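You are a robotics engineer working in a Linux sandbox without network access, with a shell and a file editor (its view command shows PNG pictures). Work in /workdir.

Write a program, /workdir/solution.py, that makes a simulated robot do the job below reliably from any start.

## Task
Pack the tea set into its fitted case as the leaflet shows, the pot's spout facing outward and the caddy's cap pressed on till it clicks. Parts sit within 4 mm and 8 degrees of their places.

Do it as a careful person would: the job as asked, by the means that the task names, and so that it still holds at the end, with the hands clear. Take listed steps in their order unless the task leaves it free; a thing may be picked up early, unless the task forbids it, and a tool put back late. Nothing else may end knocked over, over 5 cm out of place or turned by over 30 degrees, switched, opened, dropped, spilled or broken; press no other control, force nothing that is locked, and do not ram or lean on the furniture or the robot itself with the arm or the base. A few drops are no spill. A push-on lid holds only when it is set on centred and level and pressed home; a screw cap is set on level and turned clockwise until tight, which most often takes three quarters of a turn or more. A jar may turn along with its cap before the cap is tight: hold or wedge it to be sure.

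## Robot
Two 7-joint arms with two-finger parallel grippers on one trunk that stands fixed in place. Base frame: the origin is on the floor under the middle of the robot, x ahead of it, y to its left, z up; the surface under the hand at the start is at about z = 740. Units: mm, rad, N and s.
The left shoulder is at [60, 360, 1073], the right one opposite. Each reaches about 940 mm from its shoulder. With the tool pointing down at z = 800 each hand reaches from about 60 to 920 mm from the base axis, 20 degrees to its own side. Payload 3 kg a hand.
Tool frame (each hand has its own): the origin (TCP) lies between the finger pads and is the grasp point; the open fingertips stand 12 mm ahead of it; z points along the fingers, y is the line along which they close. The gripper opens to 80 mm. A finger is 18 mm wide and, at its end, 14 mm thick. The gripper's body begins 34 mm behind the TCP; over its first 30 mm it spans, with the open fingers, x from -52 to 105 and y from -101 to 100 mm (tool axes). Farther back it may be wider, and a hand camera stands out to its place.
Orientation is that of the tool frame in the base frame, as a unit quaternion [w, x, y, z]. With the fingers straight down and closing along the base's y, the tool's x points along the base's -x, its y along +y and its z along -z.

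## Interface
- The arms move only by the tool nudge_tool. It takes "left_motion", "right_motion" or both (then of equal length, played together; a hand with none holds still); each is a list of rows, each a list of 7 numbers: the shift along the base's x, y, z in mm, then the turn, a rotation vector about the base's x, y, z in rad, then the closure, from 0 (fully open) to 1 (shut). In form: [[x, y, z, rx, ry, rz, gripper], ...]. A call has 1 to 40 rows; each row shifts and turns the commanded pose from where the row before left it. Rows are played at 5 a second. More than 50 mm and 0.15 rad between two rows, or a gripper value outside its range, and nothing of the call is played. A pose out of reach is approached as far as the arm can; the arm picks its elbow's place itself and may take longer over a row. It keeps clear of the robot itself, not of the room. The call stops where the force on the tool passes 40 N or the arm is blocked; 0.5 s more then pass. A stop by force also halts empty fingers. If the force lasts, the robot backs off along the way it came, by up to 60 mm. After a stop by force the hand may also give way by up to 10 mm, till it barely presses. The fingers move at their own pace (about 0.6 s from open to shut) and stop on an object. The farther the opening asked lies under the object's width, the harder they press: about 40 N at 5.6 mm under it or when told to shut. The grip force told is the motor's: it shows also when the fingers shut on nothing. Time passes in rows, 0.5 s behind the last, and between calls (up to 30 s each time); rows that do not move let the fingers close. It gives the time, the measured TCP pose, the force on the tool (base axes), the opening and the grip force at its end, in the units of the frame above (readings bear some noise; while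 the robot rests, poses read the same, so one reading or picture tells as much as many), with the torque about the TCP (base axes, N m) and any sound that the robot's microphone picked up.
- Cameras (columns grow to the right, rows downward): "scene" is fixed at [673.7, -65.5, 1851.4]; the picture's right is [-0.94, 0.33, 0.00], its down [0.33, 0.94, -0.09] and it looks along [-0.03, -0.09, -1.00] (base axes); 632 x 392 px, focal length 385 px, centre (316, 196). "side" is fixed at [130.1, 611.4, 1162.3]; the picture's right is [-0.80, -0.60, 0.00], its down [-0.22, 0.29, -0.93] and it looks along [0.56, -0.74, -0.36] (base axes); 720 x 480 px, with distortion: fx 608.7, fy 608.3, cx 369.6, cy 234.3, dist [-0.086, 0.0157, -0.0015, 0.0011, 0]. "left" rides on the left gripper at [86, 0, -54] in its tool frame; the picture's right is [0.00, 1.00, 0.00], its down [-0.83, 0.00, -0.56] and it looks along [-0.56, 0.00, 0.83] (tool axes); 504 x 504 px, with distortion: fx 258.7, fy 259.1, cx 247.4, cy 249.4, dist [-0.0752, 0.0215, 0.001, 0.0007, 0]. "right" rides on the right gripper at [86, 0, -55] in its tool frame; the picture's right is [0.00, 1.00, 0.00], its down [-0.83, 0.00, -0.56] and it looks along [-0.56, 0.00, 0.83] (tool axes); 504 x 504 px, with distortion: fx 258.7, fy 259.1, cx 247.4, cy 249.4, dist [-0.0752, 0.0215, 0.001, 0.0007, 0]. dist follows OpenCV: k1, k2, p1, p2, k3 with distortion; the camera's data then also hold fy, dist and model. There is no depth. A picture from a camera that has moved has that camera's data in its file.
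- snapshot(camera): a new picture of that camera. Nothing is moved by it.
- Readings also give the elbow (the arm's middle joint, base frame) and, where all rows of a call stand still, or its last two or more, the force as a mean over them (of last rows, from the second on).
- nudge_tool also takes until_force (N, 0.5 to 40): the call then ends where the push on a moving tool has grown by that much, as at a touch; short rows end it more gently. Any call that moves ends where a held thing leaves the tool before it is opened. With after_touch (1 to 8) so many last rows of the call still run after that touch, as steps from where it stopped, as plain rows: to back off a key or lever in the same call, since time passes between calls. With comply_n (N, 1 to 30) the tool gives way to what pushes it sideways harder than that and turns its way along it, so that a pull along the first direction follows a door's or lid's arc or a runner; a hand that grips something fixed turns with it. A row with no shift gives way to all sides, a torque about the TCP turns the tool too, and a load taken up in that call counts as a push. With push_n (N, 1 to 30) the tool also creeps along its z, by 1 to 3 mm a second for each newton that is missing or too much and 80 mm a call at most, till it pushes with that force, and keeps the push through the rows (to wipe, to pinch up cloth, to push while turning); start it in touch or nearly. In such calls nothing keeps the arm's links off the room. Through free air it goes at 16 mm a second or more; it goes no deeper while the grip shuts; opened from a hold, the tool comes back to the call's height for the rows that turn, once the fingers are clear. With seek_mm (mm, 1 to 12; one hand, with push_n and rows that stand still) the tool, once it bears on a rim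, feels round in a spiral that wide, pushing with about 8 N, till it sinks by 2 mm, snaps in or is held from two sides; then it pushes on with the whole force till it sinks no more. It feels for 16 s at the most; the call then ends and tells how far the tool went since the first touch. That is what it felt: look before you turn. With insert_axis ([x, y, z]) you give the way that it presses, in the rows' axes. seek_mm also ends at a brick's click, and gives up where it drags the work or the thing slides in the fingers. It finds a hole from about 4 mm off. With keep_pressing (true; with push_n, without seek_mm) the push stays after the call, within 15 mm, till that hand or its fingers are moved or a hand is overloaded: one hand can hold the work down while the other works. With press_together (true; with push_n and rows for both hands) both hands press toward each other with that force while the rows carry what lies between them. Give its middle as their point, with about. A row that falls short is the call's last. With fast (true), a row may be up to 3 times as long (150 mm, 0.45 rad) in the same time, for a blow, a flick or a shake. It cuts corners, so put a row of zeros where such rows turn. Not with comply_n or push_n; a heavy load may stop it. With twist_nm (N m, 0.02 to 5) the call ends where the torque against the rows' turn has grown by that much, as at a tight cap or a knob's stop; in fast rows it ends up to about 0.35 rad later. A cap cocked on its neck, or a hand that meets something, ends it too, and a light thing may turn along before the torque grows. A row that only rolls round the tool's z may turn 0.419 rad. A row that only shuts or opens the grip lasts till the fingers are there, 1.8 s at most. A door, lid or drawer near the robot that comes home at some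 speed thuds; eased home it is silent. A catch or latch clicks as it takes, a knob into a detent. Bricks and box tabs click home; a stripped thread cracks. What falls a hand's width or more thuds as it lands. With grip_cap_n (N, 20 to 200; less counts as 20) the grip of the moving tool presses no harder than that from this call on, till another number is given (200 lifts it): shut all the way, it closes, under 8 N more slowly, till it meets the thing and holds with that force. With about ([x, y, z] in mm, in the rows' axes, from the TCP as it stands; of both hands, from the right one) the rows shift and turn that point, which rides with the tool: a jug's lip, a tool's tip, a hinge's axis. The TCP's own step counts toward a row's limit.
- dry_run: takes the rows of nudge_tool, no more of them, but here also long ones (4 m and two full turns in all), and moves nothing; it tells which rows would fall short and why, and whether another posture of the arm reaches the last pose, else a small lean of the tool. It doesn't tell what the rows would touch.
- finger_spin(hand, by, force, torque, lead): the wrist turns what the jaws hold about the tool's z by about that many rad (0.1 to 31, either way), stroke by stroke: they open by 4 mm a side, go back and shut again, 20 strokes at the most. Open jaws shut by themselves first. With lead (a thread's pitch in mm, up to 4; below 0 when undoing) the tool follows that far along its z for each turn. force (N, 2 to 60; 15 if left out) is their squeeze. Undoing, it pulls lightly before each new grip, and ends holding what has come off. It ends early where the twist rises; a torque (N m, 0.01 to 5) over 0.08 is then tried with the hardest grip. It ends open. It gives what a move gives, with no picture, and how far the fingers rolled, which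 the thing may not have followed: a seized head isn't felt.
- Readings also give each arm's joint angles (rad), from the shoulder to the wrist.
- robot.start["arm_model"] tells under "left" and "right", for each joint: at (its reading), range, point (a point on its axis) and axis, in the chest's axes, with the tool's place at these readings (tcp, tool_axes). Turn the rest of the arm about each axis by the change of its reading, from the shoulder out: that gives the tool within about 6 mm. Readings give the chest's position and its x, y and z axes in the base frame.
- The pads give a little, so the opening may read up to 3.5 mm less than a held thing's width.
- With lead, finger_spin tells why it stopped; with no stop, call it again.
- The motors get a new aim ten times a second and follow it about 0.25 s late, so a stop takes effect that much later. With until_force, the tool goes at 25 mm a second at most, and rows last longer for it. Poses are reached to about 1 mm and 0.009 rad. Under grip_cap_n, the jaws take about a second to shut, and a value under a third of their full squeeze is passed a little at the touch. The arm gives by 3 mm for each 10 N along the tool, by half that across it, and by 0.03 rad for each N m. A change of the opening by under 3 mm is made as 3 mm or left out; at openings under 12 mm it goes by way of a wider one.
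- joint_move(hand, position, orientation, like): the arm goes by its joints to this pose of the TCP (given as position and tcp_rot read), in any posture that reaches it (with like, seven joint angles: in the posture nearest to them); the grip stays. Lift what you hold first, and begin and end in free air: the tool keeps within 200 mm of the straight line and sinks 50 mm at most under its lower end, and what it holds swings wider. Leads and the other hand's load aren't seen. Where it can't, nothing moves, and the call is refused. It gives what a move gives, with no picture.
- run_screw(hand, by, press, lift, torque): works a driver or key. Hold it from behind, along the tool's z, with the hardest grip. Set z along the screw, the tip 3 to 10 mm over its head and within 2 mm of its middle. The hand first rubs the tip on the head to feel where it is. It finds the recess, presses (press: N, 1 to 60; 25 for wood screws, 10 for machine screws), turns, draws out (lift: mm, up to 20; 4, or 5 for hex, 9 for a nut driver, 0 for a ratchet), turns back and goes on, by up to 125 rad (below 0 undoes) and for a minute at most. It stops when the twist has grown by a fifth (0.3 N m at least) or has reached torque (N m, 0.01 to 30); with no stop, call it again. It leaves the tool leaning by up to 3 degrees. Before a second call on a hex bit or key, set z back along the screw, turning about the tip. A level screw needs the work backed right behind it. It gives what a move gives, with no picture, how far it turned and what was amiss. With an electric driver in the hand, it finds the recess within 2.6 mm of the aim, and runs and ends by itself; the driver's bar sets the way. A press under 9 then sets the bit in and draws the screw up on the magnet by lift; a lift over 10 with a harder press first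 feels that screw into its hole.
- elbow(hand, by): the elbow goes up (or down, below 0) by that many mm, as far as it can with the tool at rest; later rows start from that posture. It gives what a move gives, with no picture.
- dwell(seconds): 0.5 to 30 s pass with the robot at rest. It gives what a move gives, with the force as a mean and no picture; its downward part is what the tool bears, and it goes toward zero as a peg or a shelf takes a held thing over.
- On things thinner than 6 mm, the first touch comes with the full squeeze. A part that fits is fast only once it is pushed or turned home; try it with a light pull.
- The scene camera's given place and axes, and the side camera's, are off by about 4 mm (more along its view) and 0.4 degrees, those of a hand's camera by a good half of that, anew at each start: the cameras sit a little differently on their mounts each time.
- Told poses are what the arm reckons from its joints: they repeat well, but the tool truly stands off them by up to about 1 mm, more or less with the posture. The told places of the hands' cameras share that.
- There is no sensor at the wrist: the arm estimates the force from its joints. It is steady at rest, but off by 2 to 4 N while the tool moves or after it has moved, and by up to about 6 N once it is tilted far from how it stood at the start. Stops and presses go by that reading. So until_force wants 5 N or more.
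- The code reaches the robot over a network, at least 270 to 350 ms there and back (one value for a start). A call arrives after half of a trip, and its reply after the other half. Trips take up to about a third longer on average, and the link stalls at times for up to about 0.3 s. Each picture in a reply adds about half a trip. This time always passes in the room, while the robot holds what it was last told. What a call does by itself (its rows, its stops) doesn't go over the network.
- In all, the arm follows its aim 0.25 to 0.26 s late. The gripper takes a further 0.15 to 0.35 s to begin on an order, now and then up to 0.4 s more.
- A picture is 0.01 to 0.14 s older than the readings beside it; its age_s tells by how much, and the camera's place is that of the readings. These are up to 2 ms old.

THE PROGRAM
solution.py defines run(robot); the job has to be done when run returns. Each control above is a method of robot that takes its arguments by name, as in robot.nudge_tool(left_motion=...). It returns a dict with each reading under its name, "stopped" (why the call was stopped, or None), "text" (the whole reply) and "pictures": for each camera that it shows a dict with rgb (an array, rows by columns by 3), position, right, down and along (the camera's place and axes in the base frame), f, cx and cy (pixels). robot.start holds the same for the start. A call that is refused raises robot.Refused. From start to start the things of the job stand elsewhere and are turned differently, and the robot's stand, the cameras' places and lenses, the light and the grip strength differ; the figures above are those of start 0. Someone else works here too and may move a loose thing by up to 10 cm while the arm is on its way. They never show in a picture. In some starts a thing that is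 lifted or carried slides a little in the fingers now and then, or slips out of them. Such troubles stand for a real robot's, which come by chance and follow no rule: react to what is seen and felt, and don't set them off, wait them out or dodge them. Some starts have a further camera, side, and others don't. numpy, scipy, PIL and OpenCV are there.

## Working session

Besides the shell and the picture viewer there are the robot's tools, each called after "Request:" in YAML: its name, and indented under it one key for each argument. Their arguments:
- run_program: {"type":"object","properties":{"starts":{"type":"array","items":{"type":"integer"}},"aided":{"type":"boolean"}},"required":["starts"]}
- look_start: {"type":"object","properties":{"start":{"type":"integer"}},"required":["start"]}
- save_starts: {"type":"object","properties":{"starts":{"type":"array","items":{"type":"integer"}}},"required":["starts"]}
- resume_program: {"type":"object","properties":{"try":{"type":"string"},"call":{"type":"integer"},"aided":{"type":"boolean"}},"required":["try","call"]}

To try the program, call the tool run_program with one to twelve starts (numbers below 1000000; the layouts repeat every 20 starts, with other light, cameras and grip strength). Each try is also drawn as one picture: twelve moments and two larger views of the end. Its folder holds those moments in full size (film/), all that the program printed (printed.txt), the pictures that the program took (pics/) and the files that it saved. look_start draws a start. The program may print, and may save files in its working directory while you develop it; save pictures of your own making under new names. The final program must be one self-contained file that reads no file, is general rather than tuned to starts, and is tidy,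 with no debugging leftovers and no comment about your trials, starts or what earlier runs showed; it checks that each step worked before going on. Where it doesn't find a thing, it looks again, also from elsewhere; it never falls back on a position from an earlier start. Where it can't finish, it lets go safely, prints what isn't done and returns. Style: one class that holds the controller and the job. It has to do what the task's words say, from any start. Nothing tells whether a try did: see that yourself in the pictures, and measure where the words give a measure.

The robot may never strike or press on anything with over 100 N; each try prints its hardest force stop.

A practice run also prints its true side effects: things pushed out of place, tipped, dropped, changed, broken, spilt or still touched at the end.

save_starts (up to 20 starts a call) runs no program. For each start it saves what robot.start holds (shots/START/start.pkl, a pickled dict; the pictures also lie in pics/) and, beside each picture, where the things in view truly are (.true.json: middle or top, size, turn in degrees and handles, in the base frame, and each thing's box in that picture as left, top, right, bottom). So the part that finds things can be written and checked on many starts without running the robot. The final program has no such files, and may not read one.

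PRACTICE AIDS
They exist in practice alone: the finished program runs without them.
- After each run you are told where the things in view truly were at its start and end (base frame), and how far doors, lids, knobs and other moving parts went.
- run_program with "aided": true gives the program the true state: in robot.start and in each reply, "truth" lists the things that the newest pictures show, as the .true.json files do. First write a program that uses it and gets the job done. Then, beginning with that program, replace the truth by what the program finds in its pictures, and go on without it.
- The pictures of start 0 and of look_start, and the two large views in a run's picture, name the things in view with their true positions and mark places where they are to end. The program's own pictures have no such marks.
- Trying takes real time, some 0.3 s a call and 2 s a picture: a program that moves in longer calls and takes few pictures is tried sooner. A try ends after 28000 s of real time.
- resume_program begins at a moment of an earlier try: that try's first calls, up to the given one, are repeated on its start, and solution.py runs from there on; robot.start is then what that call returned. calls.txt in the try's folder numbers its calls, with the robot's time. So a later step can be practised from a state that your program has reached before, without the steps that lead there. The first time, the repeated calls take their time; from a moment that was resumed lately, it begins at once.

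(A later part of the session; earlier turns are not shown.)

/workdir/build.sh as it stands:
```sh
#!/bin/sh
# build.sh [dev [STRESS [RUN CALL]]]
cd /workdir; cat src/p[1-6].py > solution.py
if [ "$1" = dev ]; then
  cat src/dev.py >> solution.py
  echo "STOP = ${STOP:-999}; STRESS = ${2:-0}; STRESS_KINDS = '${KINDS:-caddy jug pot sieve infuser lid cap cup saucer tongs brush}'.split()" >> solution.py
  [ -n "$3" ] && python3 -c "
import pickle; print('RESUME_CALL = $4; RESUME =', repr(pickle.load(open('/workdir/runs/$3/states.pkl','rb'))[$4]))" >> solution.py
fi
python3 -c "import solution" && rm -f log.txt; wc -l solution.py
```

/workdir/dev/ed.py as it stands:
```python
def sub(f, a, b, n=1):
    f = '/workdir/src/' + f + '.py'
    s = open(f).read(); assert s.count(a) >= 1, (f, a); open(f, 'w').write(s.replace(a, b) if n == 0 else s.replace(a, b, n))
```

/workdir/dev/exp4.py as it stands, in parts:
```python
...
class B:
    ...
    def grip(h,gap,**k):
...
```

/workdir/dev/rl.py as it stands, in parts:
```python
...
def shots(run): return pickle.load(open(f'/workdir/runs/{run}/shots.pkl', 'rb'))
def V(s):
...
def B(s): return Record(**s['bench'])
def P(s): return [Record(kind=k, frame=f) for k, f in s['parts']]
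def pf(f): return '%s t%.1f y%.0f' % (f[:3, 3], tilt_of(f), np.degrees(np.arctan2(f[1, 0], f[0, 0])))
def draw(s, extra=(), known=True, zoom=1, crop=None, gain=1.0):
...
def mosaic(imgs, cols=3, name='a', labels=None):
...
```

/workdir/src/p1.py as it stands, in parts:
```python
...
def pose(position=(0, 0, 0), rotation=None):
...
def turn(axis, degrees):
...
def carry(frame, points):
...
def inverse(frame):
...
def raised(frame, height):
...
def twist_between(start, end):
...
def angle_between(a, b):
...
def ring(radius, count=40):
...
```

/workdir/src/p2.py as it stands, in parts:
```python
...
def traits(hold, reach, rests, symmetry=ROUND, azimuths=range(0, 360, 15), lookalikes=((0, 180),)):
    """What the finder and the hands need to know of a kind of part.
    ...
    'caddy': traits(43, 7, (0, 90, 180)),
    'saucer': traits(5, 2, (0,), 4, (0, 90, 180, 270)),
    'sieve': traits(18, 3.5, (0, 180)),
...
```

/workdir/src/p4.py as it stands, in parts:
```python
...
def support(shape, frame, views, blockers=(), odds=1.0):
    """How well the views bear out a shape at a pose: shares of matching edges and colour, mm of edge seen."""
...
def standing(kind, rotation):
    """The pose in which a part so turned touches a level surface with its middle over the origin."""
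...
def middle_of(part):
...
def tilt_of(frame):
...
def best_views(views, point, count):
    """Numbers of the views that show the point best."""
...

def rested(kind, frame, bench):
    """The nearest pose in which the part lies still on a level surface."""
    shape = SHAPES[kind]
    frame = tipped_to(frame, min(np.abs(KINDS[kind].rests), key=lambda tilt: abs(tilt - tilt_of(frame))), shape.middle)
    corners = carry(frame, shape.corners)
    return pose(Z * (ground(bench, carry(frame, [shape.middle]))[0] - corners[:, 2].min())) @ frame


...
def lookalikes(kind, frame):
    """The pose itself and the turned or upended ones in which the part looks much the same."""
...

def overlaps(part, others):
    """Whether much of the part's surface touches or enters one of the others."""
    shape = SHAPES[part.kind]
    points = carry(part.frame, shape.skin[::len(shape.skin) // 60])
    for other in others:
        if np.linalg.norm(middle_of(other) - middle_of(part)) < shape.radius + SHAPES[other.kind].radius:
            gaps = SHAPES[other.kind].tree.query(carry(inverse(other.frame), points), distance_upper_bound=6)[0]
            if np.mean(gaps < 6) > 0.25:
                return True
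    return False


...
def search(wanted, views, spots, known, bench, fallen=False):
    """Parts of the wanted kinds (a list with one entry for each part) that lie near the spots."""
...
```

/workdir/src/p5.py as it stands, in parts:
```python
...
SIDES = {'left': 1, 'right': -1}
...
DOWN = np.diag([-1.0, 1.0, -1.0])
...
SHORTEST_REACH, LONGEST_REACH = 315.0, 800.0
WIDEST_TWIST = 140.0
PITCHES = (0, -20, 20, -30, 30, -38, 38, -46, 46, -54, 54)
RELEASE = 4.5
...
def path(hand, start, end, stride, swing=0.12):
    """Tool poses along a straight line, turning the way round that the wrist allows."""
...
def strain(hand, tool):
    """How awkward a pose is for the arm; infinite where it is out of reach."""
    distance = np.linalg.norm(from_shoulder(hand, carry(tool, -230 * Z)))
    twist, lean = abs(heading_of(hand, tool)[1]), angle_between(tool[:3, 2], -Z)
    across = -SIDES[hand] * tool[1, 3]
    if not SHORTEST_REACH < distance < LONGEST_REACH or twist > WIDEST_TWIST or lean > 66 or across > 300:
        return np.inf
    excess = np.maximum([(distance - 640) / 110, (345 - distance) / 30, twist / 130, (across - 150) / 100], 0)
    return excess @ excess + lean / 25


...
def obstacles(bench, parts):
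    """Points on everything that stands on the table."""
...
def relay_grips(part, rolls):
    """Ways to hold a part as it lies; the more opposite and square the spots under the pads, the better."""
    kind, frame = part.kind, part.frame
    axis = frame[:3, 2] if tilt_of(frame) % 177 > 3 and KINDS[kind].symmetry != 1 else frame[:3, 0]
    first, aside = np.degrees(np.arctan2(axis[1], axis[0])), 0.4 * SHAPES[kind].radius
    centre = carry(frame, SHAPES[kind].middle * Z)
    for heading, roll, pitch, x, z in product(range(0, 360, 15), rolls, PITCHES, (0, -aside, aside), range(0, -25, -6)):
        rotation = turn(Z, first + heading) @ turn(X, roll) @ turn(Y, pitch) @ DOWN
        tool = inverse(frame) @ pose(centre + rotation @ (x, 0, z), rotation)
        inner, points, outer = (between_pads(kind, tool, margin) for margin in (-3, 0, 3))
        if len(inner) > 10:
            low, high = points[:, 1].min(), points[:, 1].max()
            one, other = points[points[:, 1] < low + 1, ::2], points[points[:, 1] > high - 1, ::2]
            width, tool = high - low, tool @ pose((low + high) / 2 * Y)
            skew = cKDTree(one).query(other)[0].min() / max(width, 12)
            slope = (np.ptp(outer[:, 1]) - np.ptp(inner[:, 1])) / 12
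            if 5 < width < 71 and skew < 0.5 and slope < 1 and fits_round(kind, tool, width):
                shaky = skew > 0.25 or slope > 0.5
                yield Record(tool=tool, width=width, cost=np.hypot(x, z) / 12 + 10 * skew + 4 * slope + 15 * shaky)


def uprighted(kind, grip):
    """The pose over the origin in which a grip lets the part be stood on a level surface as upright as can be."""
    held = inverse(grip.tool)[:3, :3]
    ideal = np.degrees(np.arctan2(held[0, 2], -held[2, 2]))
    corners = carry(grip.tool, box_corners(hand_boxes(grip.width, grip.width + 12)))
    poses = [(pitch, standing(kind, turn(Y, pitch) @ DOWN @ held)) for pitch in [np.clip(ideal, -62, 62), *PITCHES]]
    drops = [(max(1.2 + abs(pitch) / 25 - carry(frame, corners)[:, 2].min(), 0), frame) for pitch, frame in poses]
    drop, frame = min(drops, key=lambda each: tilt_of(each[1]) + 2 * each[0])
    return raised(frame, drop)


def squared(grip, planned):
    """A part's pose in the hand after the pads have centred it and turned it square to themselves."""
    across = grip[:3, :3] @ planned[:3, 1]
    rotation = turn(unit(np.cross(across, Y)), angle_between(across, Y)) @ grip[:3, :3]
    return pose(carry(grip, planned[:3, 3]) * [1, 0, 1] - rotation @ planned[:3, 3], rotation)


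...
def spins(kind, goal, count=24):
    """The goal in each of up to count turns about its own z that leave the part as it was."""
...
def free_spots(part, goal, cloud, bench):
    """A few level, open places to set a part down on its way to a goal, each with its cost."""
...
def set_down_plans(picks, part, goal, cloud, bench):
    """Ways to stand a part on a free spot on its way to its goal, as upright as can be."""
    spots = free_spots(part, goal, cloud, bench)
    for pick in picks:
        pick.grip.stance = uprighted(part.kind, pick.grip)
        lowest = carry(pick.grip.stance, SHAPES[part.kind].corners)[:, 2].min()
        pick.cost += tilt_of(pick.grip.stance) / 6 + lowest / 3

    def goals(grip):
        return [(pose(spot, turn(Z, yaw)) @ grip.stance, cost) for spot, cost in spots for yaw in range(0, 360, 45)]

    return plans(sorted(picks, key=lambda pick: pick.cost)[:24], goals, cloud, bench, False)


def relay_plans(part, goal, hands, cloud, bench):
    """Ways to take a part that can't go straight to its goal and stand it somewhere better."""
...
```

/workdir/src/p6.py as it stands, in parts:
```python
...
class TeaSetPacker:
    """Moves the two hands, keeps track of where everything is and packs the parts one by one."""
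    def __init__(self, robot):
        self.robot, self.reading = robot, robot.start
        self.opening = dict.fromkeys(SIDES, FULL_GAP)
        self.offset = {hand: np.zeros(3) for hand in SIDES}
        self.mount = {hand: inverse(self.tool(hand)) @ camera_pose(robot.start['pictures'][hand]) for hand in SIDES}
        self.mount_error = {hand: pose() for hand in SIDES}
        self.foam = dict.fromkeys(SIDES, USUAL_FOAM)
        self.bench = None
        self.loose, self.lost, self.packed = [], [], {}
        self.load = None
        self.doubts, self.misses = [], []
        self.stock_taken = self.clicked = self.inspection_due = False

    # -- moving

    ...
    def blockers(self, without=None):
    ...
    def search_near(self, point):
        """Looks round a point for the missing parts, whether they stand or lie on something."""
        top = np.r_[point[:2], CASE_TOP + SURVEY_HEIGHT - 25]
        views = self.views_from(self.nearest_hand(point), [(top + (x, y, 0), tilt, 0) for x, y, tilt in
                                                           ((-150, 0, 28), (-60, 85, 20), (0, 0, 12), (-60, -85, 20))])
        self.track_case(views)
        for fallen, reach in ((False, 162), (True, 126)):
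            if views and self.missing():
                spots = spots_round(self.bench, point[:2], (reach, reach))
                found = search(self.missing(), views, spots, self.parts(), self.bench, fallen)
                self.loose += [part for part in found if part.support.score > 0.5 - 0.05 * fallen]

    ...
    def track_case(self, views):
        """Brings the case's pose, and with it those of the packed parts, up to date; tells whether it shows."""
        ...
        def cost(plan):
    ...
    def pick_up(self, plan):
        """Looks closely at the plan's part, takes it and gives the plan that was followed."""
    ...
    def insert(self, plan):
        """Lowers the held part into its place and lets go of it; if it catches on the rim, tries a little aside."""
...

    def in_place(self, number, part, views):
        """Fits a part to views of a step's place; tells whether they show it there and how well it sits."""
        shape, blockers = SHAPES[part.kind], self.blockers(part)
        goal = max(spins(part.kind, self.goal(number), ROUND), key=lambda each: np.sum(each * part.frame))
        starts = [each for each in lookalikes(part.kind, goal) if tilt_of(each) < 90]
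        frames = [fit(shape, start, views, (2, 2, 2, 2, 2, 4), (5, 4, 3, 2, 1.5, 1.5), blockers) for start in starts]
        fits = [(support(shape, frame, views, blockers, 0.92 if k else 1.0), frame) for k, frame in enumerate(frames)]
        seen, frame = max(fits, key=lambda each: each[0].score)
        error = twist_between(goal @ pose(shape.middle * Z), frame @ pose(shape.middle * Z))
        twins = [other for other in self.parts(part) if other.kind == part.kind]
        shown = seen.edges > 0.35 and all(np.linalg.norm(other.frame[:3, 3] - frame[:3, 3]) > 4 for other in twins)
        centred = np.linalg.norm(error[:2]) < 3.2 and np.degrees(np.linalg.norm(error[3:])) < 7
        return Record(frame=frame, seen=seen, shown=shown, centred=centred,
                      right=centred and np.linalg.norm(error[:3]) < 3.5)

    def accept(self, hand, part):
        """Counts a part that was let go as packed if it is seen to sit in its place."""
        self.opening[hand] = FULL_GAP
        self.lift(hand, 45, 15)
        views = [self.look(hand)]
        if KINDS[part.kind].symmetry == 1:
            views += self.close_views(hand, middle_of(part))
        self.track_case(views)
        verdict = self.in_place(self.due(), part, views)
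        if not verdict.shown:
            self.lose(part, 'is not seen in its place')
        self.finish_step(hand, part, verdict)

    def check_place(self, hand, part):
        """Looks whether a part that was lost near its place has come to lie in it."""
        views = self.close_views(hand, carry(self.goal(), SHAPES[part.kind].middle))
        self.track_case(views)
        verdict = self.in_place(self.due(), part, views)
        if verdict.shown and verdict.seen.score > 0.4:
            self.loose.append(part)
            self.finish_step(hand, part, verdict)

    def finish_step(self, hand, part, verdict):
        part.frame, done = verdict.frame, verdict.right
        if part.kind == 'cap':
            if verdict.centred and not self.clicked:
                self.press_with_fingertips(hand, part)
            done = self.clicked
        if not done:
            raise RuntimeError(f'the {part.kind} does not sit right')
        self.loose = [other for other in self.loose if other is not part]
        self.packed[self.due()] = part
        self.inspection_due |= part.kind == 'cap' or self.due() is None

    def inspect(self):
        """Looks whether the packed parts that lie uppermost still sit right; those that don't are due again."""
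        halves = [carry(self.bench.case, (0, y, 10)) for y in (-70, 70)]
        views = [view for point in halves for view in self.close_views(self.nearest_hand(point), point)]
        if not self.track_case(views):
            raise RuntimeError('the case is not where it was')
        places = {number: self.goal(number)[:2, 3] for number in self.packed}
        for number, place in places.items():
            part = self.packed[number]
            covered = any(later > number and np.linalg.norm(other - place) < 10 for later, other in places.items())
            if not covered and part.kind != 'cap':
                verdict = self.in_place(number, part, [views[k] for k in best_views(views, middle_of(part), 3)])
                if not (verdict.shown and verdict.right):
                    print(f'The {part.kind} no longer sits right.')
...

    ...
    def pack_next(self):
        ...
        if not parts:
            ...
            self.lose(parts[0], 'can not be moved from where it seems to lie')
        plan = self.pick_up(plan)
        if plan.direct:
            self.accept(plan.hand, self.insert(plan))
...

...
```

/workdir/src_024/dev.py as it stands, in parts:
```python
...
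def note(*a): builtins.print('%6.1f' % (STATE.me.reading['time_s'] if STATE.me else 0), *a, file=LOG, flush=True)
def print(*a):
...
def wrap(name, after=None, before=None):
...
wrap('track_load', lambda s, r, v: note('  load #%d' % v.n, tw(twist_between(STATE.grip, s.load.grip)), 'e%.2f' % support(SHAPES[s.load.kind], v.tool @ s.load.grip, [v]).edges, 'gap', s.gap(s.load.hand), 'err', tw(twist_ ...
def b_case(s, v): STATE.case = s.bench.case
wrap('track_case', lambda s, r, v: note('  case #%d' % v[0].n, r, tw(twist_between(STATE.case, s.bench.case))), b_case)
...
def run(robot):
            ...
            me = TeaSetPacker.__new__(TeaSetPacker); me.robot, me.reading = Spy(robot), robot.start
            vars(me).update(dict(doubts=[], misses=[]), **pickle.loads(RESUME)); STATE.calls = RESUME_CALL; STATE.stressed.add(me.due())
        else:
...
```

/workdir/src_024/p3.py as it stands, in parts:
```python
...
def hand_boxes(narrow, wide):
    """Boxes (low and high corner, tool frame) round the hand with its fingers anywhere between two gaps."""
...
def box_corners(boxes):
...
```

```bash
cd /workdir && cat > /tmp/e5.py <<'EOF'
exec(open('/workdir/dev/ed.py').read())
sub('p5', "lean > 66 or", "lean > WIDEST_LEAN + 3 or")
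sub('p5', "WIDEST_TWIST = 140.0\n", "WIDEST_TWIST, WIDEST_LEAN = 140.0, 84.0\n")
sub('p5', """    centre = carry(frame, SHAPES[kind].middle * Z)
""", """    centre, bottom = carry(frame, SHAPES[kind].middle * Z), carry(frame, SHAPES[kind].corners)[:, 2].min()
""")
sub('p5', """        tool = inverse(frame) @ pose(centre + rotation @ (x, 0, z), rotation)
""", """        tool = pose(centre + rotation @ (x, 0, z), rotation)
        tips = carry(tool, [(-9, 0, FINGERTIP), (9, 0, FINGERTIP)])[:, 2].min()
        tool = inverse(frame) @ raised(tool, max(bottom + 2 + abs(pitch) / 25 - tips, 0))
""")
s = open('/workdir/src/p5.py').read()
a, b = s.index("def uprighted"), s.index("def squared")
s = s[:a] + '''def uprighted(kind, grip):
    """The pose over the origin from which a grip lets the part go best, to end upright on a level, and its cost."""
    held, stances = inverse(grip.tool)[:3, :3], []
    ideal = np.degrees(np.arctan2(held[0, 2], -held[2, 2]))
    corners = carry(grip.tool, box_corners(hand_boxes(grip.width, grip.width + 12)))
    for pitch in [*np.clip(ideal, *np.outer((-1, 1), np.linspace(WIDEST_LEAN, 60, 5))), *PITCHES]:
        frame = standing(kind, turn(Y, pitch) @ DOWN @ held)
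        drop = max(1.2 + abs(pitch) / 25 - carry(frame, corners)[:, 2].min(), 0)
        rest = nearest_rest(kind, tilt_of(frame) + 18)
        stances.append((raised(frame, drop), rest / 6 + tilt_of(frame) / 8 + drop / 3))
    return min(stances, key=lambda each: each[1])


''' + s[b:]
open('/workdir/src/p5.py', 'w').write(s)
sub('p5', """        pick.grip.stance = uprighted(part.kind, pick.grip)
        lowest = carry(pick.grip.stance, SHAPES[part.kind].corners)[:, 2].min()
        pick.cost += tilt_of(pick.grip.stance) / 6 + lowest / 3
""", """        pick.grip.stance, cost = uprighted(part.kind, pick.grip)
        pick.cost += cost
""")
sub('p4', '''def rested(kind, frame, bench):''', '''def nearest_rest(kind, tilt):
    return min(np.abs(KINDS[kind].rests), key=lambda rest: abs(rest - tilt))


def rested(kind, frame, bench):''')
sub('p4', "min(np.abs(KINDS[kind].rests), key=lambda tilt: abs(tilt - tilt_of(frame)))", "nearest_rest(kind, tilt_of(frame))")
sub('p2', "traits(5, 2, (0,), 4,", "traits(5, 2, (0, 180), 4,")
EOF
python3 /tmp/e5.py; cat > /tmp/t3.py <<'EOF'
exec(open('/workdir/dev/rl.py').read())
import time
S = shots('016_start14'); s = S[110]; parts = [p for p in P(s) if p.kind != 'sieve']; b = B(s)
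cloud = obstacles(b, parts)
spot = free_spots(Record(kind='sieve', frame=pose((450, 0, 749))), b.case, cloud, b)[0][0]; print(spot)
for kind, tilt in [('sieve', 180), ('sieve', 47), ('saucer', 180), ('cap', 180), ('lid', 137), ('lid', 40), ('cup', 180), ('cup', 74), ('infuser', 82), ('infuser', 180), ('jug', 83), ('jug', 180), ('caddy', 90), ('caddy', 180), ('pot', 90), ('pot', 180)]:
    part = Record(kind=kind, frame=pose(spot) @ standing(kind, turn(Z, 20) @ turn(X, tilt)))
    t = time.time(); pl = relay_plans(part, b.case, tuple(SIDES), cloud, b); print(kind, tilt, len(pl), '%.1fs' % (time.time() - t), end='')
    for p in pl[:1]:
        print('  ', p.hand, 'c%.1f gc%.1f w%.0f o%.0f roll %.0f lean %.0f %.0f tilt %.0f drop %.0f' % (p.cost, p.grip.cost, p.grip.width, p.opening, np.degrees(np.arcsin(p.pick[2, 1])), angle_between(p.pick[:3, 2], -Z), angle_between(p.place[:3, 2], -Z), tilt_of(p.goal), carry(p.grip.stance, SHAPES[kind].corners)[:, 2].min()), p.grip.tool[:3, 3], end='')
    print()
EOF
python3 /tmp/t3.py
```

```text
[362.6 -10.  740.2]
sieve 180 384 9.4s   left c26.5 gc1.9 w53 o69 roll 0 lean 30 84 tilt 66 drop 22 [ -0.  -10.2   4.1]
sieve 47 694 10.7s   right c5.0 gc0.5 w54 o70 roll 0 lean 27 20 tilt 0 drop 0 [ 0.   2.9 26. ]
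saucer 180 422 5.2s   left c24.4 gc2.2 w50 o66 roll 0 lean 30 84 tilt 66 drop 15 [  0.  -20.4 -10. ]
cap 180 384 12.3s   left c25.8 gc1.7 w44 o60 roll 0 lean 30 84 tilt 66 drop 21 [ -0.  -14.2  -2.9]
lid 137 392 14.1s   right c17.7 gc2.4 w42 o58 roll 0 lean 30 60 tilt 49 drop 3 [-2.1 11.2  8.4]
lid 40 748 11.3s   right c5.0 gc1.5 w13 o29 roll -0 lean 20 20 tilt 0 drop 0 [-0.   6.2 29. ]
cup 180 467 16.8s   left c31.9 gc2.4 w39 o55 roll 0 lean 30 60 tilt 90 drop 0 [-0.  -6.   7.6]
cup 74 503 10.8s   right c6.8 gc1.8 w50 o66 roll 0 lean 20 54 tilt 0 drop 0 [ 0.   7.3 38.6]
infuser 82 442 14.5s   right c7.3 gc1.9 w41 o57 roll -0 lean 20 62 tilt 0 drop 0 [ 0.  10.6 37.6]
infuser 180 415 15.2s   left c32.5 gc1.6 w33 o49 roll 0 lean 30 60 tilt 90 drop 0 [-0.  -9.   3.6]
jug 83 479 11.1s   right c7.3 gc1.6 w45 o61 roll 0 lean 20 63 tilt 0 drop 0 [ 0.  10.7 34.4]
jug 180 452 16.4s   right c32.2 gc1.3 w44 o60 roll 0 lean 30 60 tilt 90 drop 0 [-4.2  4.2 18.6]
caddy 90 434 13.4s   right c7.2 gc1.0 w44 o60 roll -0 lean 30 60 tilt 0 drop 0 [-0.  10.4 36.1]
caddy 180 397 13.5s   left c33.2 gc0.5 w44 o60 roll 0 lean 38 60 tilt 82 drop 0 [ 0.  -3.7 25.3]
pot 90 419 11.3s   left c10.0 gc3.2 w57 o73 roll -0 lean 46 30 tilt 14 drop 0 [ 0.  20.4 14.8]
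pot 180 408 15.6s   right c31.9 gc0.5 w59 o75 roll 0 lean 30 72 tilt 78 drop 0 [-3. -0. 21.]
```

```bash
cd /workdir && cat > /tmp/e6.py <<'EOF'
exec(open('/workdir/dev/ed.py').read())
s = open('/workdir/src/p6.py').read()
a, b = s.index("    def in_place"), s.index("    def accept")
s = s[:a] + '''    def in_place(self, number, part, views):
        """Fits a part to views of a step's place; tells whether they show it there and how well it sits."""
        goal = max(spins(part.kind, self.goal(number), ROUND), key=lambda each: np.sum(each * part.frame))
        seen, frame = fit_at_goal(part.kind, goal, views, self.blockers(part))
        middle = pose(SHAPES[part.kind].middle * Z)
        error = twist_between(goal @ middle, frame @ middle)
        twins = [other for other in self.parts(part) if other.kind == part.kind]
        shown = seen.score > 0.33 and all(np.linalg.norm(other.frame[:3, 3] - frame[:3, 3]) > 4 for other in twins)
        centred = np.linalg.norm(error[:2]) < 3.2 and np.degrees(np.linalg.norm(error[3:])) < 7
        level = part.kind not in BARS or abs(frame[2, 0]) < 0.05
        return Record(frame=frame, seen=seen, shown=shown, centred=centred,
                      right=centred and level and np.linalg.norm(error[:3]) < 3.5)

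''' + s[b:]
open('/workdir/src/p6.py', 'w').write(s)
sub('p4', '''def overlaps(part, others):''', '''def fit_at_goal(kind, goal, views, blockers):
    """The support and the pose of a part that sits at a goal, is turned there, or has caught on the rim."""
    def fitted(start, spread, odds):
        frame = fit(SHAPES[kind], start, views, spread, (5, 4, 3, 2, 1.5, 1.5), blockers)
        return support(SHAPES[kind], frame, views, blockers, odds), frame

    turned = [each for each in lookalikes(kind, goal)[1:] if tilt_of(each) < 90]
    fits = [fitted(goal, (2, 2, 2, 2, 2, 4), 1.0)] + [fitted(each, (2, 2, 2, 2, 2, 4), 0.92) for each in turned]
    if max(seen.edges for seen, _ in fits) < 0.72:
        for side, rise in product(np.c_[ring(1, 8), np.zeros(8)], (0, 6, 12)):
            tilt = np.degrees(np.arctan2(rise, (SHAPES[kind].corners @ side).max()))
            start = goal @ pose(rise * Z + (3 * side if rise == 0 else 0), turn(np.cross(side, Z), tilt))
            fits.append(fitted(start, (5, 5, 4, 8, 8, 6), 0.85))
    return max(fits, key=lambda each: each[0].score)


def overlaps(part, others):''')
EOF
python3 /tmp/e6.py; cat > dev/replay_inplace.py <<'EOF'
# replays the in_place calls of logged runs with the present code
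import sys, re, glob, time
sys.path.insert(0, '/workdir/dev')
exec(open('/workdir/dev/rl.py').read()); exec(open('/workdir/src/p6.py').read())
import collections
R = collections.defaultdict(list)
for d in sorted(sum((glob.glob(f'/workdir/runs/{p}') for p in sys.argv[1:]), [])):
    S = shots(d.split('/')[-1]); L = open(d + '/log.txt').read().split('\n'); first = None; case_shift = None
    for line in L:
        m = re.search(r'case #(\d+)', line)
        if m: first = int(m[1])
        m = re.match(r'\s*([\d.]+)\s+inplace #(\d+) (\d+) (\w+) (\w+) (e\S+) (c\S+) (s\S+)', line)
        if not m: continue
        t, n = float(m[1]), int(m[3]); idx = [i for i in range(first, min(first + 4, len(S))) if S[i]['t'] <= t + 0.1]
        nxt = S[idx[-1]]; kind = STEPS[n].kind; views = [V(S[i]) for i in idx]
        me = TeaSetPacker.__new__(TeaSetPacker); me.bench = B(nxt); me.load = None
        parts = P(nxt); k = nxt['packed']; me.loose = parts[k:]; me.packed = {}
        for p in parts[:k]:
            def place(j):
                st = STEPS[j]; return st.frame if st.onto is None else place(st.onto) @ st.frame
            js = [j for j in range(17) if STEPS[j].kind == p.kind]
            me.packed[min(js, key=lambda j: np.linalg.norm((me.bench.case @ place(j) - p.frame)[:3, 3]))] = p
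        me.track_case(views)
        try: goal = me.goal(n)
        except KeyError: continue
        part = me.packed.get(n) or min([p for p in me.loose if p.kind == kind and np.linalg.norm((p.frame - goal)[:3, 3]) < 15], key=lambda p: np.linalg.norm((p.frame - goal)[:3, 3]), default=Record(kind=kind, frame=goal))
        if len(views) == 4: views = [views[j] for j in best_views(views, middle_of(part), 3)]
        t0 = time.time(); r = me.in_place(n, part, views); mid = carry(r.frame, SHAPES[kind].middle * Z)
        T = min((x for x in nxt['truth'] if x['name'].endswith(kind)), key=lambda x: np.linalg.norm(mid - x['centre']), default=None) if nxt['truth'] else None
        R[kind, len(idx)].append((r.seen.edges, r.seen.score))
        bad = T and (T['tilt'] > 3 or np.linalg.norm(mid - T['centre']) > 3.5)
        if not (r.shown and r.right) or bad or m[4] + m[5] != 'TrueTrue':
            print(d[-11:], '#%d' % first, n, kind, 'was', m[4], m[5], m[6], m[8], '| now', r.shown, r.right, 'e%.2f s%.2f' % (r.seen.edges, r.seen.score), pf(inverse(me.bench.case) @ r.frame), T and ('true d%s t%s y%s' % (mid - T['centre'], T['tilt'], T['yaw'])), '%.0fs' % (time.time() - t0))
np.set_printoptions(precision=2)
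for k, a in sorted(R.items()): a = np.array(a); print(k, len(a), 'edges', np.percentile(a[:, 0], [0, 20, 50]), 'score', np.percentile(a[:, 1], [0, 20, 50]))
EOF
(python3 dev/replay_inplace.py 016_start1 016_start10 016_start14 016_start17 > /tmp/o1 2>&1 &  python3 dev/replay_inplace.py 016_start2 016_start4 016_start7 016_start8 > /tmp/o2 2>&1; wait); cut -c1-190 /tmp/o1 | awk '!/^\(/ {c[$1 $4]++; if (c[$1 $4] > 4) next} {print}'; cut -c1-190 /tmp/o2 | awk '!/^\(/ {c[$1 $4]++; if (c[$1 $4] > 4) next} {print}'
```

```text
/016_start1 #178 15 tongs was True False e0.61 s0.61 | now True False e0.81 s0.69 [-76.6  65.3  -5.9] t5.9 y-90 true d[-0.6  1.1  1.1] t6 y-90.0 1s
/016_start1 #181 15 tongs was True True e0.52 s0.48 | now True False e0.79 s0.66 [-76.5  64.9  -6.1] t6.0 y-90 true d[-0.3  0.8  0.9] t6 y-90.0 1s
/016_start1 #195 15 tongs was True False e0.80 s0.79 | now True False e0.80 s0.79 [-76.8  65.9  -5.1] t5.7 y-90 true d[-0.6  0.4  1.6] t6 y-90.0 0s
/016_start1 #199 15 tongs was True True e0.52 s0.51 | now True False e0.79 s0.66 [-76.2  65.   -6.7] t6.1 y-90 true d[-0.1  0.   0.1] t6 y-90.0 1s
016_start10 #150 12 saucer was False False e0.20 s0.19 | now False False e0.27 s0.22 [-21.3 -68.1 -23.4] t3.1 y-4 true d[-1.3  0.   4.1] t0 y179.0 1s
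016_start10 #200 3 sieve was True True e0.36 s0.19 | now True False e0.53 s0.39 [ 47.4 -32.3  25.6] t19.4 y-2 true d[ 2.9  0.6 -0. ] t24 y-149.0 1s
016_start14 #82 3 sieve was False True e0.34 s0.26 | now False False e0.39 s0.29 [ 53.4 -26.3  28.8] t21.4 y0 true d[-9.1 -4.   2.1] t33 y-27.0 1s
016_start14 #86 3 sieve was True True e0.43 s0.33 | now True True e0.43 s0.34 [ 53.2 -27.1  17.6] t1.5 y-90 true d[-5.  -4.3 -8.4] t33 y-27.0 1s
('brush', 3) 3 edges [0.83 0.83 0.83] score [0.78 0.79 0.81]
('brush', 4) 16 edges [0.75 0.81 0.82] score [0.71 0.78 0.79]
('caddy', 1) 4 edges [0.87 0.89 0.9 ] score [0.83 0.85 0.86]
('cap', 1) 4 edges [0.69 0.7  0.72] score [0.64 0.65 0.66]
('cup', 1) 16 edges [0.71 0.74 0.75] score [0.54 0.68 0.71]
('cup', 4) 32 edges [0.71 0.75 0.75] score [0.69 0.73 0.74]
('infuser', 1) 4 edges [0.82 0.84 0.86] score [0.77 0.79 0.81]
('jug', 3) 4 edges [0.81 0.83 0.86] score [0.68 0.77 0.84]
('lid', 1) 4 edges [0.72 0.73 0.77] score [0.64 0.65 0.69]
('lid', 4) 20 edges [0.54 0.61 0.62] score [0.52 0.59 0.6 ]
('pot', 3) 4 edges [0.77 0.79 0.81] score [0.69 0.71 0.75]
('saucer', 1) 14 edges [0.77 0.83 0.88] score [0.72 0.78 0.83]
('saucer', 2) 1 edges [0.27 0.27 0.27] score [0.22 0.22 0.22]
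('saucer', 4) 16 edges [0.81 0.88 0.88] score [0.79 0.86 0.87]
('sieve', 1) 5 edges [0.84 0.85 0.85] score [0.81 0.81 0.82]
('sieve', 2) 1 edges [0.43 0.43 0.43] score [0.34 0.34 0.34]
('sieve', 4) 20 edges [0.39 0.8  0.8 ] score [0.29 0.78 0.79]
('tongs', 2) 15 edges [0.77 0.79 0.79] score [0.64 0.66 0.66]
('tongs', 3) 3 edges [0.81 0.82 0.83] score [0.69 0.74 0.82]
('tongs', 4) 16 edges [0.76 0.77 0.78] score [0.75 0.76 0.77]
/016_start2 #95 3 sieve was False True e0.31 s0.23 | now False False e0.37 s0.27 [ 53.1 -27.9  29. ] t21.4 y-1 true d[-4.9 -8.7  3.2] t32 y-122.0 1s
/016_start2 #99 3 sieve was True True e0.44 s0.37 | now True True e0.44 s0.36 [ 51.4 -26.1  18.4] t2.4 y-90 true d[-2.5 -5.1 -6.7] t32 y-122.0 1s
/016_start4 #46 0 caddy was True True e0.86 s0.82 | now True True e0.90 s0.86 [ 52.5 -99.7 -28.3] t0.5 y-15 true d[-2.8 -1.6  1.9] t0 y-85.0 0s
/016_start4 #74 3 sieve was True True e0.88 s0.85 | now True True e0.88 s0.85 [ 52.3 -26.1  17.4] t0.1 y-0 true d[-2.9 -0.2  2.1] t0 y-88.0 0s
/016_start4 #113 8 cup was True True e0.77 s0.73 | now True True e0.77 s0.73 [-19.8  36.  -27.7] t1.0 y15 true d[-3.4 -1.2  1.8] t0 y179.0 0s
/016_start4 #119 9 cup was True True e0.77 s0.73 | now True True e0.77 s0.73 [-20.2 101.  -17.5] t0.1 y-105 true d[-3.2 -1.4  2. ] t0 y-83.0 0s
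/016_start4 #133 11 saucer was True True e0.86 s0.81 | now True True e0.86 s0.81 [-19.3 -67.1 -28.3] t0.5 y-90 true d[-3.2  1.8  1.1] t0 y-180.0 0s
/016_start4 #139 12 saucer was True True e0.89 s0.85 | now True True e0.89 s0.85 [-19.2 -68.1 -20.3] t0.2 y-90 true d[-3.7  1.8  1.3] t0 y-180.0 0s
/016_start4 #153 14 saucer was True True e0.92 s0.88 | now True True e0.92 s0.88 [-19.8 -68.2  -4.1] t0.2 y-1 true d[-3.1  2.   1.3] t0 y90.0 0s
/016_start4 #172 16 brush was True False e0.62 s0.60 | now True False e0.74 s0.61 [-76.8 -66.1  -6.8] t7.0 y-91 true d[-2.9 -2.5  0.3] t7 y-91.0 1s
/016_start4 #175 16 brush was True True e0.44 s0.42 | now True False e0.73 s0.60 [-77. -67.  -5.] t5.7 y-91 true d[-3.6 -1.8  2.2] t7 y-91.0 1s
/016_start4 #177 3 sieve was True True e0.56 s0.56 | now True False e0.66 s0.56 [ 49.9 -29.4  18.2] t0.5 y-0 true d[-3.2 -1.1  2.1] t0 y-76.0 1s
/016_start4 #177 10 cup was True True e0.65 s0.64 | now True True e0.65 s0.64 [-19.6  36.5 -17.9] t1.0 y-1 true d[-3.6  1.7  1. ] t0 y108.0 1s
/016_start4 #177 15 tongs was True True e0.54 s0.48 | now True False e0.77 s0.65 [-78.7  70.2 -10.4] t1.2 y-89 true d[-3.3  2.   2.9] t0 y-89.0 1s
/016_start4 #177 16 brush was True False e0.69 s0.67 | now True False e0.70 s0.68 [-76.2 -67.5  -6.3] t4.7 y-91 true d[-3.5 -1.3  1. ] t7 y-91.0 1s
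/016_start4 #181 16 brush was True True e0.51 s0.49 | now True False e0.76 s0.62 [-76.8 -68.2  -5.4] t6.2 y-91 true d[-3.5 -1.8  1.9] t7 y-91.0 1s
/016_start4 #183 10 cup was True True e0.65 s0.64 | now True True e0.65 s0.64 [-19.7  35.4 -17.7] t0.7 y-2 true d[-3.6  1.7  1.2] t0 y108.0 1s
/016_start4 #183 15 tongs was True True e0.61 s0.59 | now True True e0.80 s0.67 [-78.6  69.4 -11.5] t1.3 y-89 true d[-3.2  2.1  1.9] t0 y-89.0 1s
/016_start4 #189 15 tongs was True True e0.67 s0.66 | now True True e0.80 s0.67 [-78.7  69.5 -11.6] t1.6 y-89 true d[-3.5  2.5  1.8] t0 y-89.0 1s
/016_start4 #195 15 tongs was True True e0.54 s0.47 | now True True e0.79 s0.66 [-78.6  68.7 -11.3] t1.1 y-89 true d[-3.2  1.7  2.2] t0 y-89.0 1s
/016_start4 #223 3 sieve was True True e0.56 s0.55 | now True False e0.66 s0.55 [ 49.8 -30.7  17.7] t0.6 y-0 true d[-3.2 -1.2  1.9] t0 y-76.0 1s
/016_start7 #172 16 brush was True False e0.74 s0.73 | now True False e0.74 s0.73 [-76.2 -68.6  -6.1] t4.1 y-90 true d[-0.6 -0.8 -2.5] t7 y-90.0 0s
('brush', 2) 14 edges [0.73 0.76 0.77] score [0.6  0.63 0.64]
('brush', 3) 4 edges [0.74 0.74 0.77] score [0.61 0.68 0.76]
('brush', 4) 13 edges [0.68 0.69 0.71] score [0.66 0.68 0.69]
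('caddy', 1) 4 edges [0.88 0.88 0.88] score [0.84 0.84 0.84]
('cap', 1) 4 edges [0.71 0.72 0.75] score [0.66 0.67 0.69]
('cup', 1) 16 edges [0.69 0.73 0.76] score [0.61 0.69 0.71]
('cup', 4) 26 edges [0.62 0.64 0.69] score [0.61 0.63 0.68]
('infuser', 1) 4 edges [0.87 0.87 0.87] score [0.81 0.82 0.82]
('jug', 3) 4 edges [0.67 0.78 0.85] score [0.65 0.73 0.8 ]
('lid', 1) 4 edges [0.73 0.73 0.77] score [0.66 0.67 0.7 ]
('lid', 4) 17 edges [0.5  0.53 0.54] score [0.48 0.51 0.52]
('pot', 3) 4 edges [0.8 0.8 0.8] score [0.73 0.75 0.76]
('saucer', 1) 16 edges [0.76 0.86 0.89] score [0.61 0.81 0.84]
('saucer', 4) 13 edges [0.69 0.71 0.72] score [0.68 0.7  0.71]
('sieve', 1) 5 edges [0.82 0.84 0.87] score [0.79 0.81 0.84]
('sieve', 2) 1 edges [0.44 0.44 0.44] score [0.36 0.36 0.36]
('sieve', 4) 17 edges [0.37 0.59 0.6 ] score [0.27 0.57 0.59]
('tongs', 3) 4 edges [0.75 0.78 0.81] score [0.74 0.77 0.81]
('tongs', 4) 13 edges [0.77 0.78 0.79] score [0.65 0.65 0.67]
```

```bash
cd /workdir && cat > /tmp/e7.py <<'EOF'
exec(open('/workdir/dev/ed.py').read())
sub('p6', '''    def in_place(self''', '''    def anchor(self, views):
        """Tracks the case and corrects each view's camera by it, so that the views agree about what it holds."""
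        if not self.track_case(views):
            return False
        for view in views:
            seen = fit(CASE, self.bench.case, [view], (3, 3, 2, 0.3, 0.3, 0.5), (5, 4, 2, 1.5), self.blockers()[:-1])
            view.camera = self.bench.case @ inverse(seen) @ view.camera
        return True

    def in_place(self''')
sub('p6', """        self.track_case(views)
        verdict""", """        self.anchor(views)
        verdict""", 0)
sub('p6', """        if not self.track_case(views):
            raise RuntimeError('the case is not where it was')
        places""", """        if not self.anchor(views):
            raise RuntimeError('the case is not where it was')
        places""")
sub('p6', "shown = seen.score > 0.33 and", "shown = seen.edges > 0.49 and")
sub('p6', "if verdict.shown and verdict.seen.score > 0.4:", "if verdict.shown and verdict.seen.score > 0.35:")
EOF
python3 /tmp/e7.py; sed -i 's/me.track_case(views)/me.anchor(views)/; s/np.linalg.norm(mid - T\[.centre.\]) > 3.5/np.linalg.norm(mid - T["centre"]) > 5.5/' dev/replay_inplace.py
(python3 dev/replay_inplace.py 016_start1 016_start10 016_start14 016_start17 > /tmp/o1 2>&1 &  python3 dev/replay_inplace.py 016_start2 016_start4 016_start7 016_start8 > /tmp/o2 2>&1; wait); for f in /tmp/o1 /tmp/o2; do cut -c1-190 $f | awk '!/^\(/ {c[$1 $4]++; if (c[$1 $4] > 2) next} /^\(/ {if ($2 == "1)" || $2 == "3)") next} {print}'; done
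```

```text
/016_start1 #178 15 tongs was True False e0.61 s0.61 | now True False e0.81 s0.68 [-76.6  65.2  -5.9] t5.8 y-90 true d[-0.6  1.1  1.1] t6 y-90.0 1s
/016_start1 #181 15 tongs was True True e0.52 s0.48 | now True False e0.79 s0.66 [-76.6  64.8  -6. ] t6.0 y-90 true d[-0.3  0.7  0.9] t6 y-90.0 1s
016_start10 #150 12 saucer was False False e0.20 s0.19 | now False False e0.32 s0.26 [-20.7 -67.9 -24.7] t0.6 y-4 true d[-0.7 -0.   2.8] t0 y179.0 1s
016_start10 #200 3 sieve was True True e0.36 s0.19 | now True False e0.51 s0.39 [ 48.1 -32.1  24.8] t20.5 y-2 true d[ 3.7  1.  -0.8] t24 y-149.0 1s
016_start14 #82 3 sieve was False True e0.34 s0.26 | now False False e0.41 s0.29 [ 53.5 -27.4  29.6] t22.3 y-2 true d[-8.4 -7.3  2.8] t33 y-27.0 1s
016_start14 #86 3 sieve was True True e0.43 s0.33 | now False False e0.44 s0.33 [ 51.7 -26.   22.9] t9.0 y-91 true d[-4.9 -3.3 -3.2] t33 y-27.0 1s
('brush', 4) 16 edges [0.76 0.81 0.82] score [0.73 0.78 0.79]
('cup', 4) 32 edges [0.72 0.76 0.77] score [0.71 0.74 0.75]
('lid', 4) 20 edges [0.54 0.61 0.63] score [0.52 0.59 0.61]
('saucer', 2) 1 edges [0.32 0.32 0.32] score [0.26 0.26 0.26]
('saucer', 4) 16 edges [0.87 0.88 0.88] score [0.86 0.86 0.87]
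('sieve', 2) 1 edges [0.44 0.44 0.44] score [0.33 0.33 0.33]
('sieve', 4) 20 edges [0.41 0.8  0.8 ] score [0.29 0.79 0.79]
('tongs', 2) 15 edges [0.77 0.78 0.78] score [0.65 0.65 0.66]
('tongs', 4) 16 edges [0.76 0.77 0.78] score [0.75 0.77 0.77]
/016_start2 #95 3 sieve was False True e0.31 s0.23 | now False False e0.37 s0.26 [ 53.  -27.7  29. ] t21.9 y-3 true d[-5.1 -8.5  3.1] t32 y-122.0 1s
/016_start2 #99 3 sieve was True True e0.44 s0.37 | now False True e0.44 s0.37 [ 51.4 -26.3  18.7] t2.1 y-90 true d[-2.6 -5.2 -6.5] t32 y-122.0 1s
/016_start4 #172 16 brush was True False e0.62 s0.60 | now True False e0.87 s0.72 [-76.6 -66.1  -5.7] t6.2 y-91 true d[-3.  -2.5  1.4] t7 y-91.0 1s
/016_start4 #175 16 brush was True True e0.44 s0.42 | now True False e0.82 s0.67 [-76.5 -66.2  -5.6] t5.9 y-91 true d[-3.1 -1.   1.6] t7 y-91.0 1s
/016_start4 #195 15 tongs was True True e0.54 s0.47 | now True False e0.70 s0.69 [-78.1  67.5  -9.7] t3.3 y-90 true d[-2.7  0.1  3.8] t0 y-89.0 1s
/016_start4 #201 15 tongs was True True e0.54 s0.48 | now True False e0.69 s0.68 [-78.   67.6  -9.5] t3.5 y-90 true d[-2.8  0.1  4. ] t0 y-89.0 1s
/016_start7 #172 16 brush was True False e0.74 s0.73 | now True False e0.78 s0.76 [-76.2 -68.1  -6.1] t5.0 y-90 true d[-0.6 -0.5 -2.5] t7 y-90.0 0s
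('brush', 2) 14 edges [0.79 0.8  0.81] score [0.65 0.66 0.67]
('brush', 4) 13 edges [0.74 0.75 0.78] score [0.72 0.73 0.76]
('cup', 4) 26 edges [0.72 0.76 0.77] score [0.7  0.74 0.76]
('lid', 4) 17 edges [0.56 0.63 0.64] score [0.54 0.61 0.62]
('saucer', 4) 13 edges [0.85 0.89 0.9 ] score [0.83 0.87 0.89]
('sieve', 2) 1 edges [0.44 0.44 0.44] score [0.37 0.37 0.37]
('sieve', 4) 17 edges [0.37 0.8  0.84] score [0.26 0.79 0.83]
('tongs', 4) 13 edges [0.69 0.7  0.71] score [0.67 0.68 0.69]
```

```bash
cd /workdir && cat > /tmp/t4.py <<'EOF'
import sys, re, glob
exec(open('/workdir/dev/rl.py').read()); exec(open('/workdir/src/p6.py').read())
imgs = []
for d in sorted(glob.glob('/workdir/runs/016_*')):
    S = shots(d.split('/')[-1]); L = open(d + '/log.txt').read().split('\n'); done = 0
    for line in L:
        m = re.search(r'case #(\d+)', line)
        if m: first = int(m[1])
        m = re.match(r'\s*([\d.]+)\s+inplace #(\d+) 3 True True', line)
        if not m or done >= 2: continue
        t = float(m[1]); idx = [i for i in range(first, min(first + 4, len(S))) if S[i]['t'] <= t + 0.1]
        if len(idx) < 4: continue
        done += 1
        nxt = S[idx[-1]]; views = [V(S[i]) for i in idx]
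        me = TeaSetPacker.__new__(TeaSetPacker); me.bench = B(nxt); me.load = None
        parts = P(nxt); me.loose = parts; me.packed = {}; me.anchor(views)
        jug = [p for p in parts if p.kind == 'jug'][0]; T = [x for x in nxt['truth'] if x['name'].endswith('jug')][0]
        bl = me.blockers(jug); out = []
        for vs in (views[:2], ):
            base = fit(SHAPES['jug'], jug.frame, vs, (1, 1, 1, 1, 1, 1), (3, 2, 1.5), bl)
            sc = [support(SHAPES['jug'], base @ pose(rotation=turn(Z, y)), vs, bl).edges for y in range(-36, 37, 6)]
            r = me.in_place(1, jug, vs)
        print(d[-8:], first, 'true', T['yaw'], 'fit', pf(inverse(me.bench.case) @ r.frame), 'e%.2f' % r.seen.edges, 'base y%.0f' % np.degrees(np.arctan2(base[1, 0], base[0, 0])), np.round(100 * np.array(sc)).astype(int))
        if done == 1: imgs += [draw(S[idx[1]], known=False, zoom=4, crop=(carry(jug.frame, (0, 0, 50)), 42), gain=1.4)]
mosaic(imgs, 4)
EOF
python3 /tmp/t4.py
```

```text
6_start1 81 true -81.0 fit [ 52.2 -28.9 -27.9] t0.4 y-10 e0.76 base y-90 [62 64 65 63 66 63 67 58 60 58 64 63 58]
6_start1 195 true -81.0 fit [ 51.3 -29.3 -27.9] t0.6 y51 e0.75 base y-90 [62 64 63 63 63 59 62 59 60 56 61 61 57]
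_start10 93 true -92.0 fit [ 51.4 -29.3 -28.8] t0.5 y-30 e0.76 base y-91 [52 56 50 45 50 49 46 49 60 48 57 54 48]
_start10 200 true -94.0 fit [ 52.1 -28.2 -28. ] t0.7 y-92 e0.67 base y-92 [51 42 47 53 49 62 65 49 42 43 41 44 48]
_start17 79 true -111.0 fit [ 52.  -29.3 -28.3] t1.7 y-28 e0.75 base y-90 [63 57 60 67 61 62 62 55 60 60 52 54 55]
_start17 153 true -111.0 fit [ 51.2 -28.6 -27.4] t0.5 y71 e0.82 base y-90 [72 63 65 75 72 68 72 67 70 72 66 67 66]
6_start2 205 true -90.0 fit [ 51.3 -28.3 -27.9] t0.8 y-90 e0.77 base y-90 [64 63 62 64 66 71 76 67 59 55 58 63 61]
6_start4 98 true -90.0 fit [ 52.  -29.4 -28.9] t1.7 y-89 e0.60 base y-89 [57 60 62 59 57 63 64 61 54 54 60 61 59]
6_start4 177 true -90.0 fit [ 51.8 -29.5 -28.7] t1.7 y-89 e0.64 base y-89 [59 57 62 60 61 63 70 64 55 54 59 60 60]
6_start7 90 true -91.0 fit [ 51.9 -28.9 -28.6] t1.2 y-10 e0.77 base y-91 [65 56 56 59 56 56 63 58 48 47 49 52 54]
6_start7 183 true -91.0 fit [ 51.9 -28.5 -28.2] t1.0 y-89 e0.70 base y-91 [66 61 60 65 65 63 64 60 48 45 52 55 55]
6_start8 131 true -90.0 fit [ 51.5 -28.4 -28. ] t0.5 y-89 e0.72 base y-90 [64 62 61 67 70 66 70 65 60 60 63 63 61]
6_start8 213 true -90.0 fit [ 51.5 -28.8 -28.3] t1.4 y71 e0.73 base y-89 [63 58 58 64 64 59 64 64 58 58 61 57 59]
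```

View /workdir/view/a.jpg

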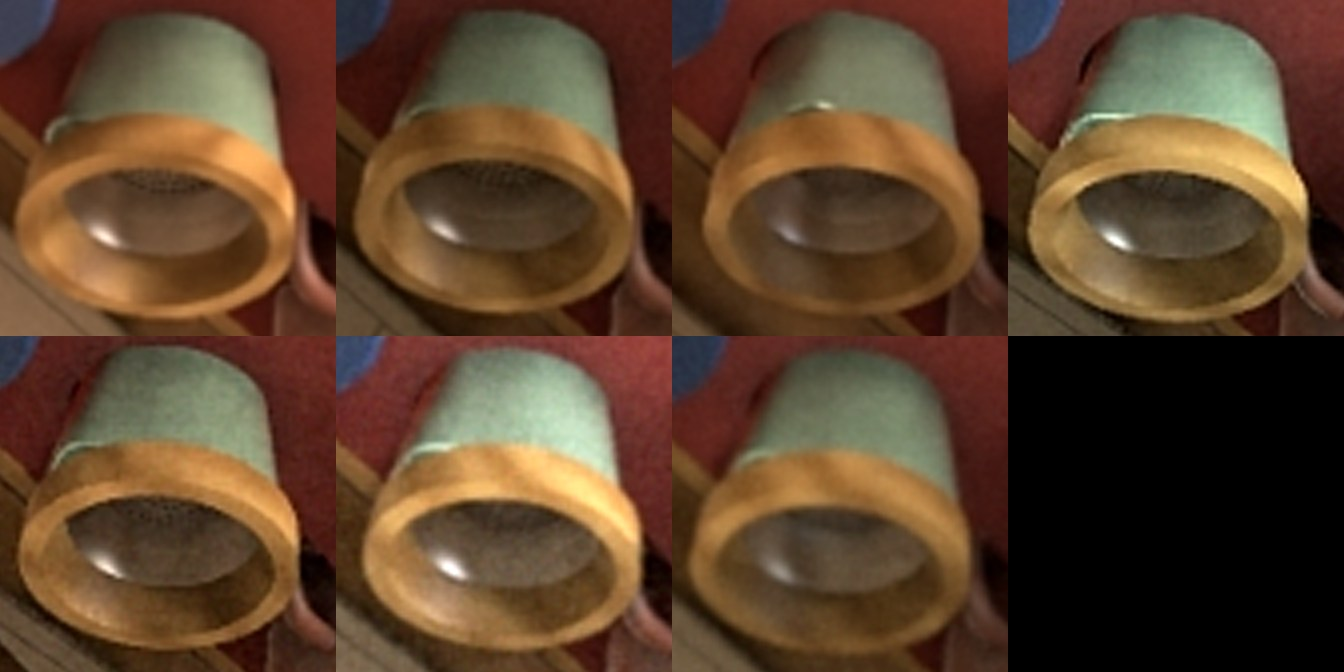

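```bash
cd /workdir && cat > /tmp/e8.py <<'EOF'
exec(open('/workdir/dev/ed.py').read())
sub('p6', "self.stock_taken = self.clicked = self.inspection_due = False", "self.stock_taken = self.clicked = self.handled = self.inspection_due = False")
sub('p6', "self.inspection_due |= part.kind == 'cap' or self.due() is None", "self.inspection_due |= self.handled and (part.kind == 'cap' or self.due() is None)")
sub('p6', """        self.inspection_due = False

    # -- the job""", """        self.handled = self.inspection_due = False

    # -- the job""")
sub('p6', """        plan = self.pick_up(plan)
        if plan.direct""", """        self.handled = True
        plan = self.pick_up(plan)
        if plan.direct""")
sub('dev', "dict(doubts=[], misses=[])", "dict(doubts=[], misses=[], handled=True, offset={h: np.zeros(3) for h in SIDES})")
sub('dev', "def b_case", "wrap('tipping', lambda s, r: note('  tipping', 57.3 * r))\ndef b_case")
EOF
python3 /tmp/e8.py; ./build.sh dev; python3 -m pyflakes solution.py 2>&1 | head; awk 'length > 120 {print FILENAME": "FNR}' src/p?.py
```

```text
1915 solution.py
python3.13: No module named pyflakes
src/p2.py: 47
```

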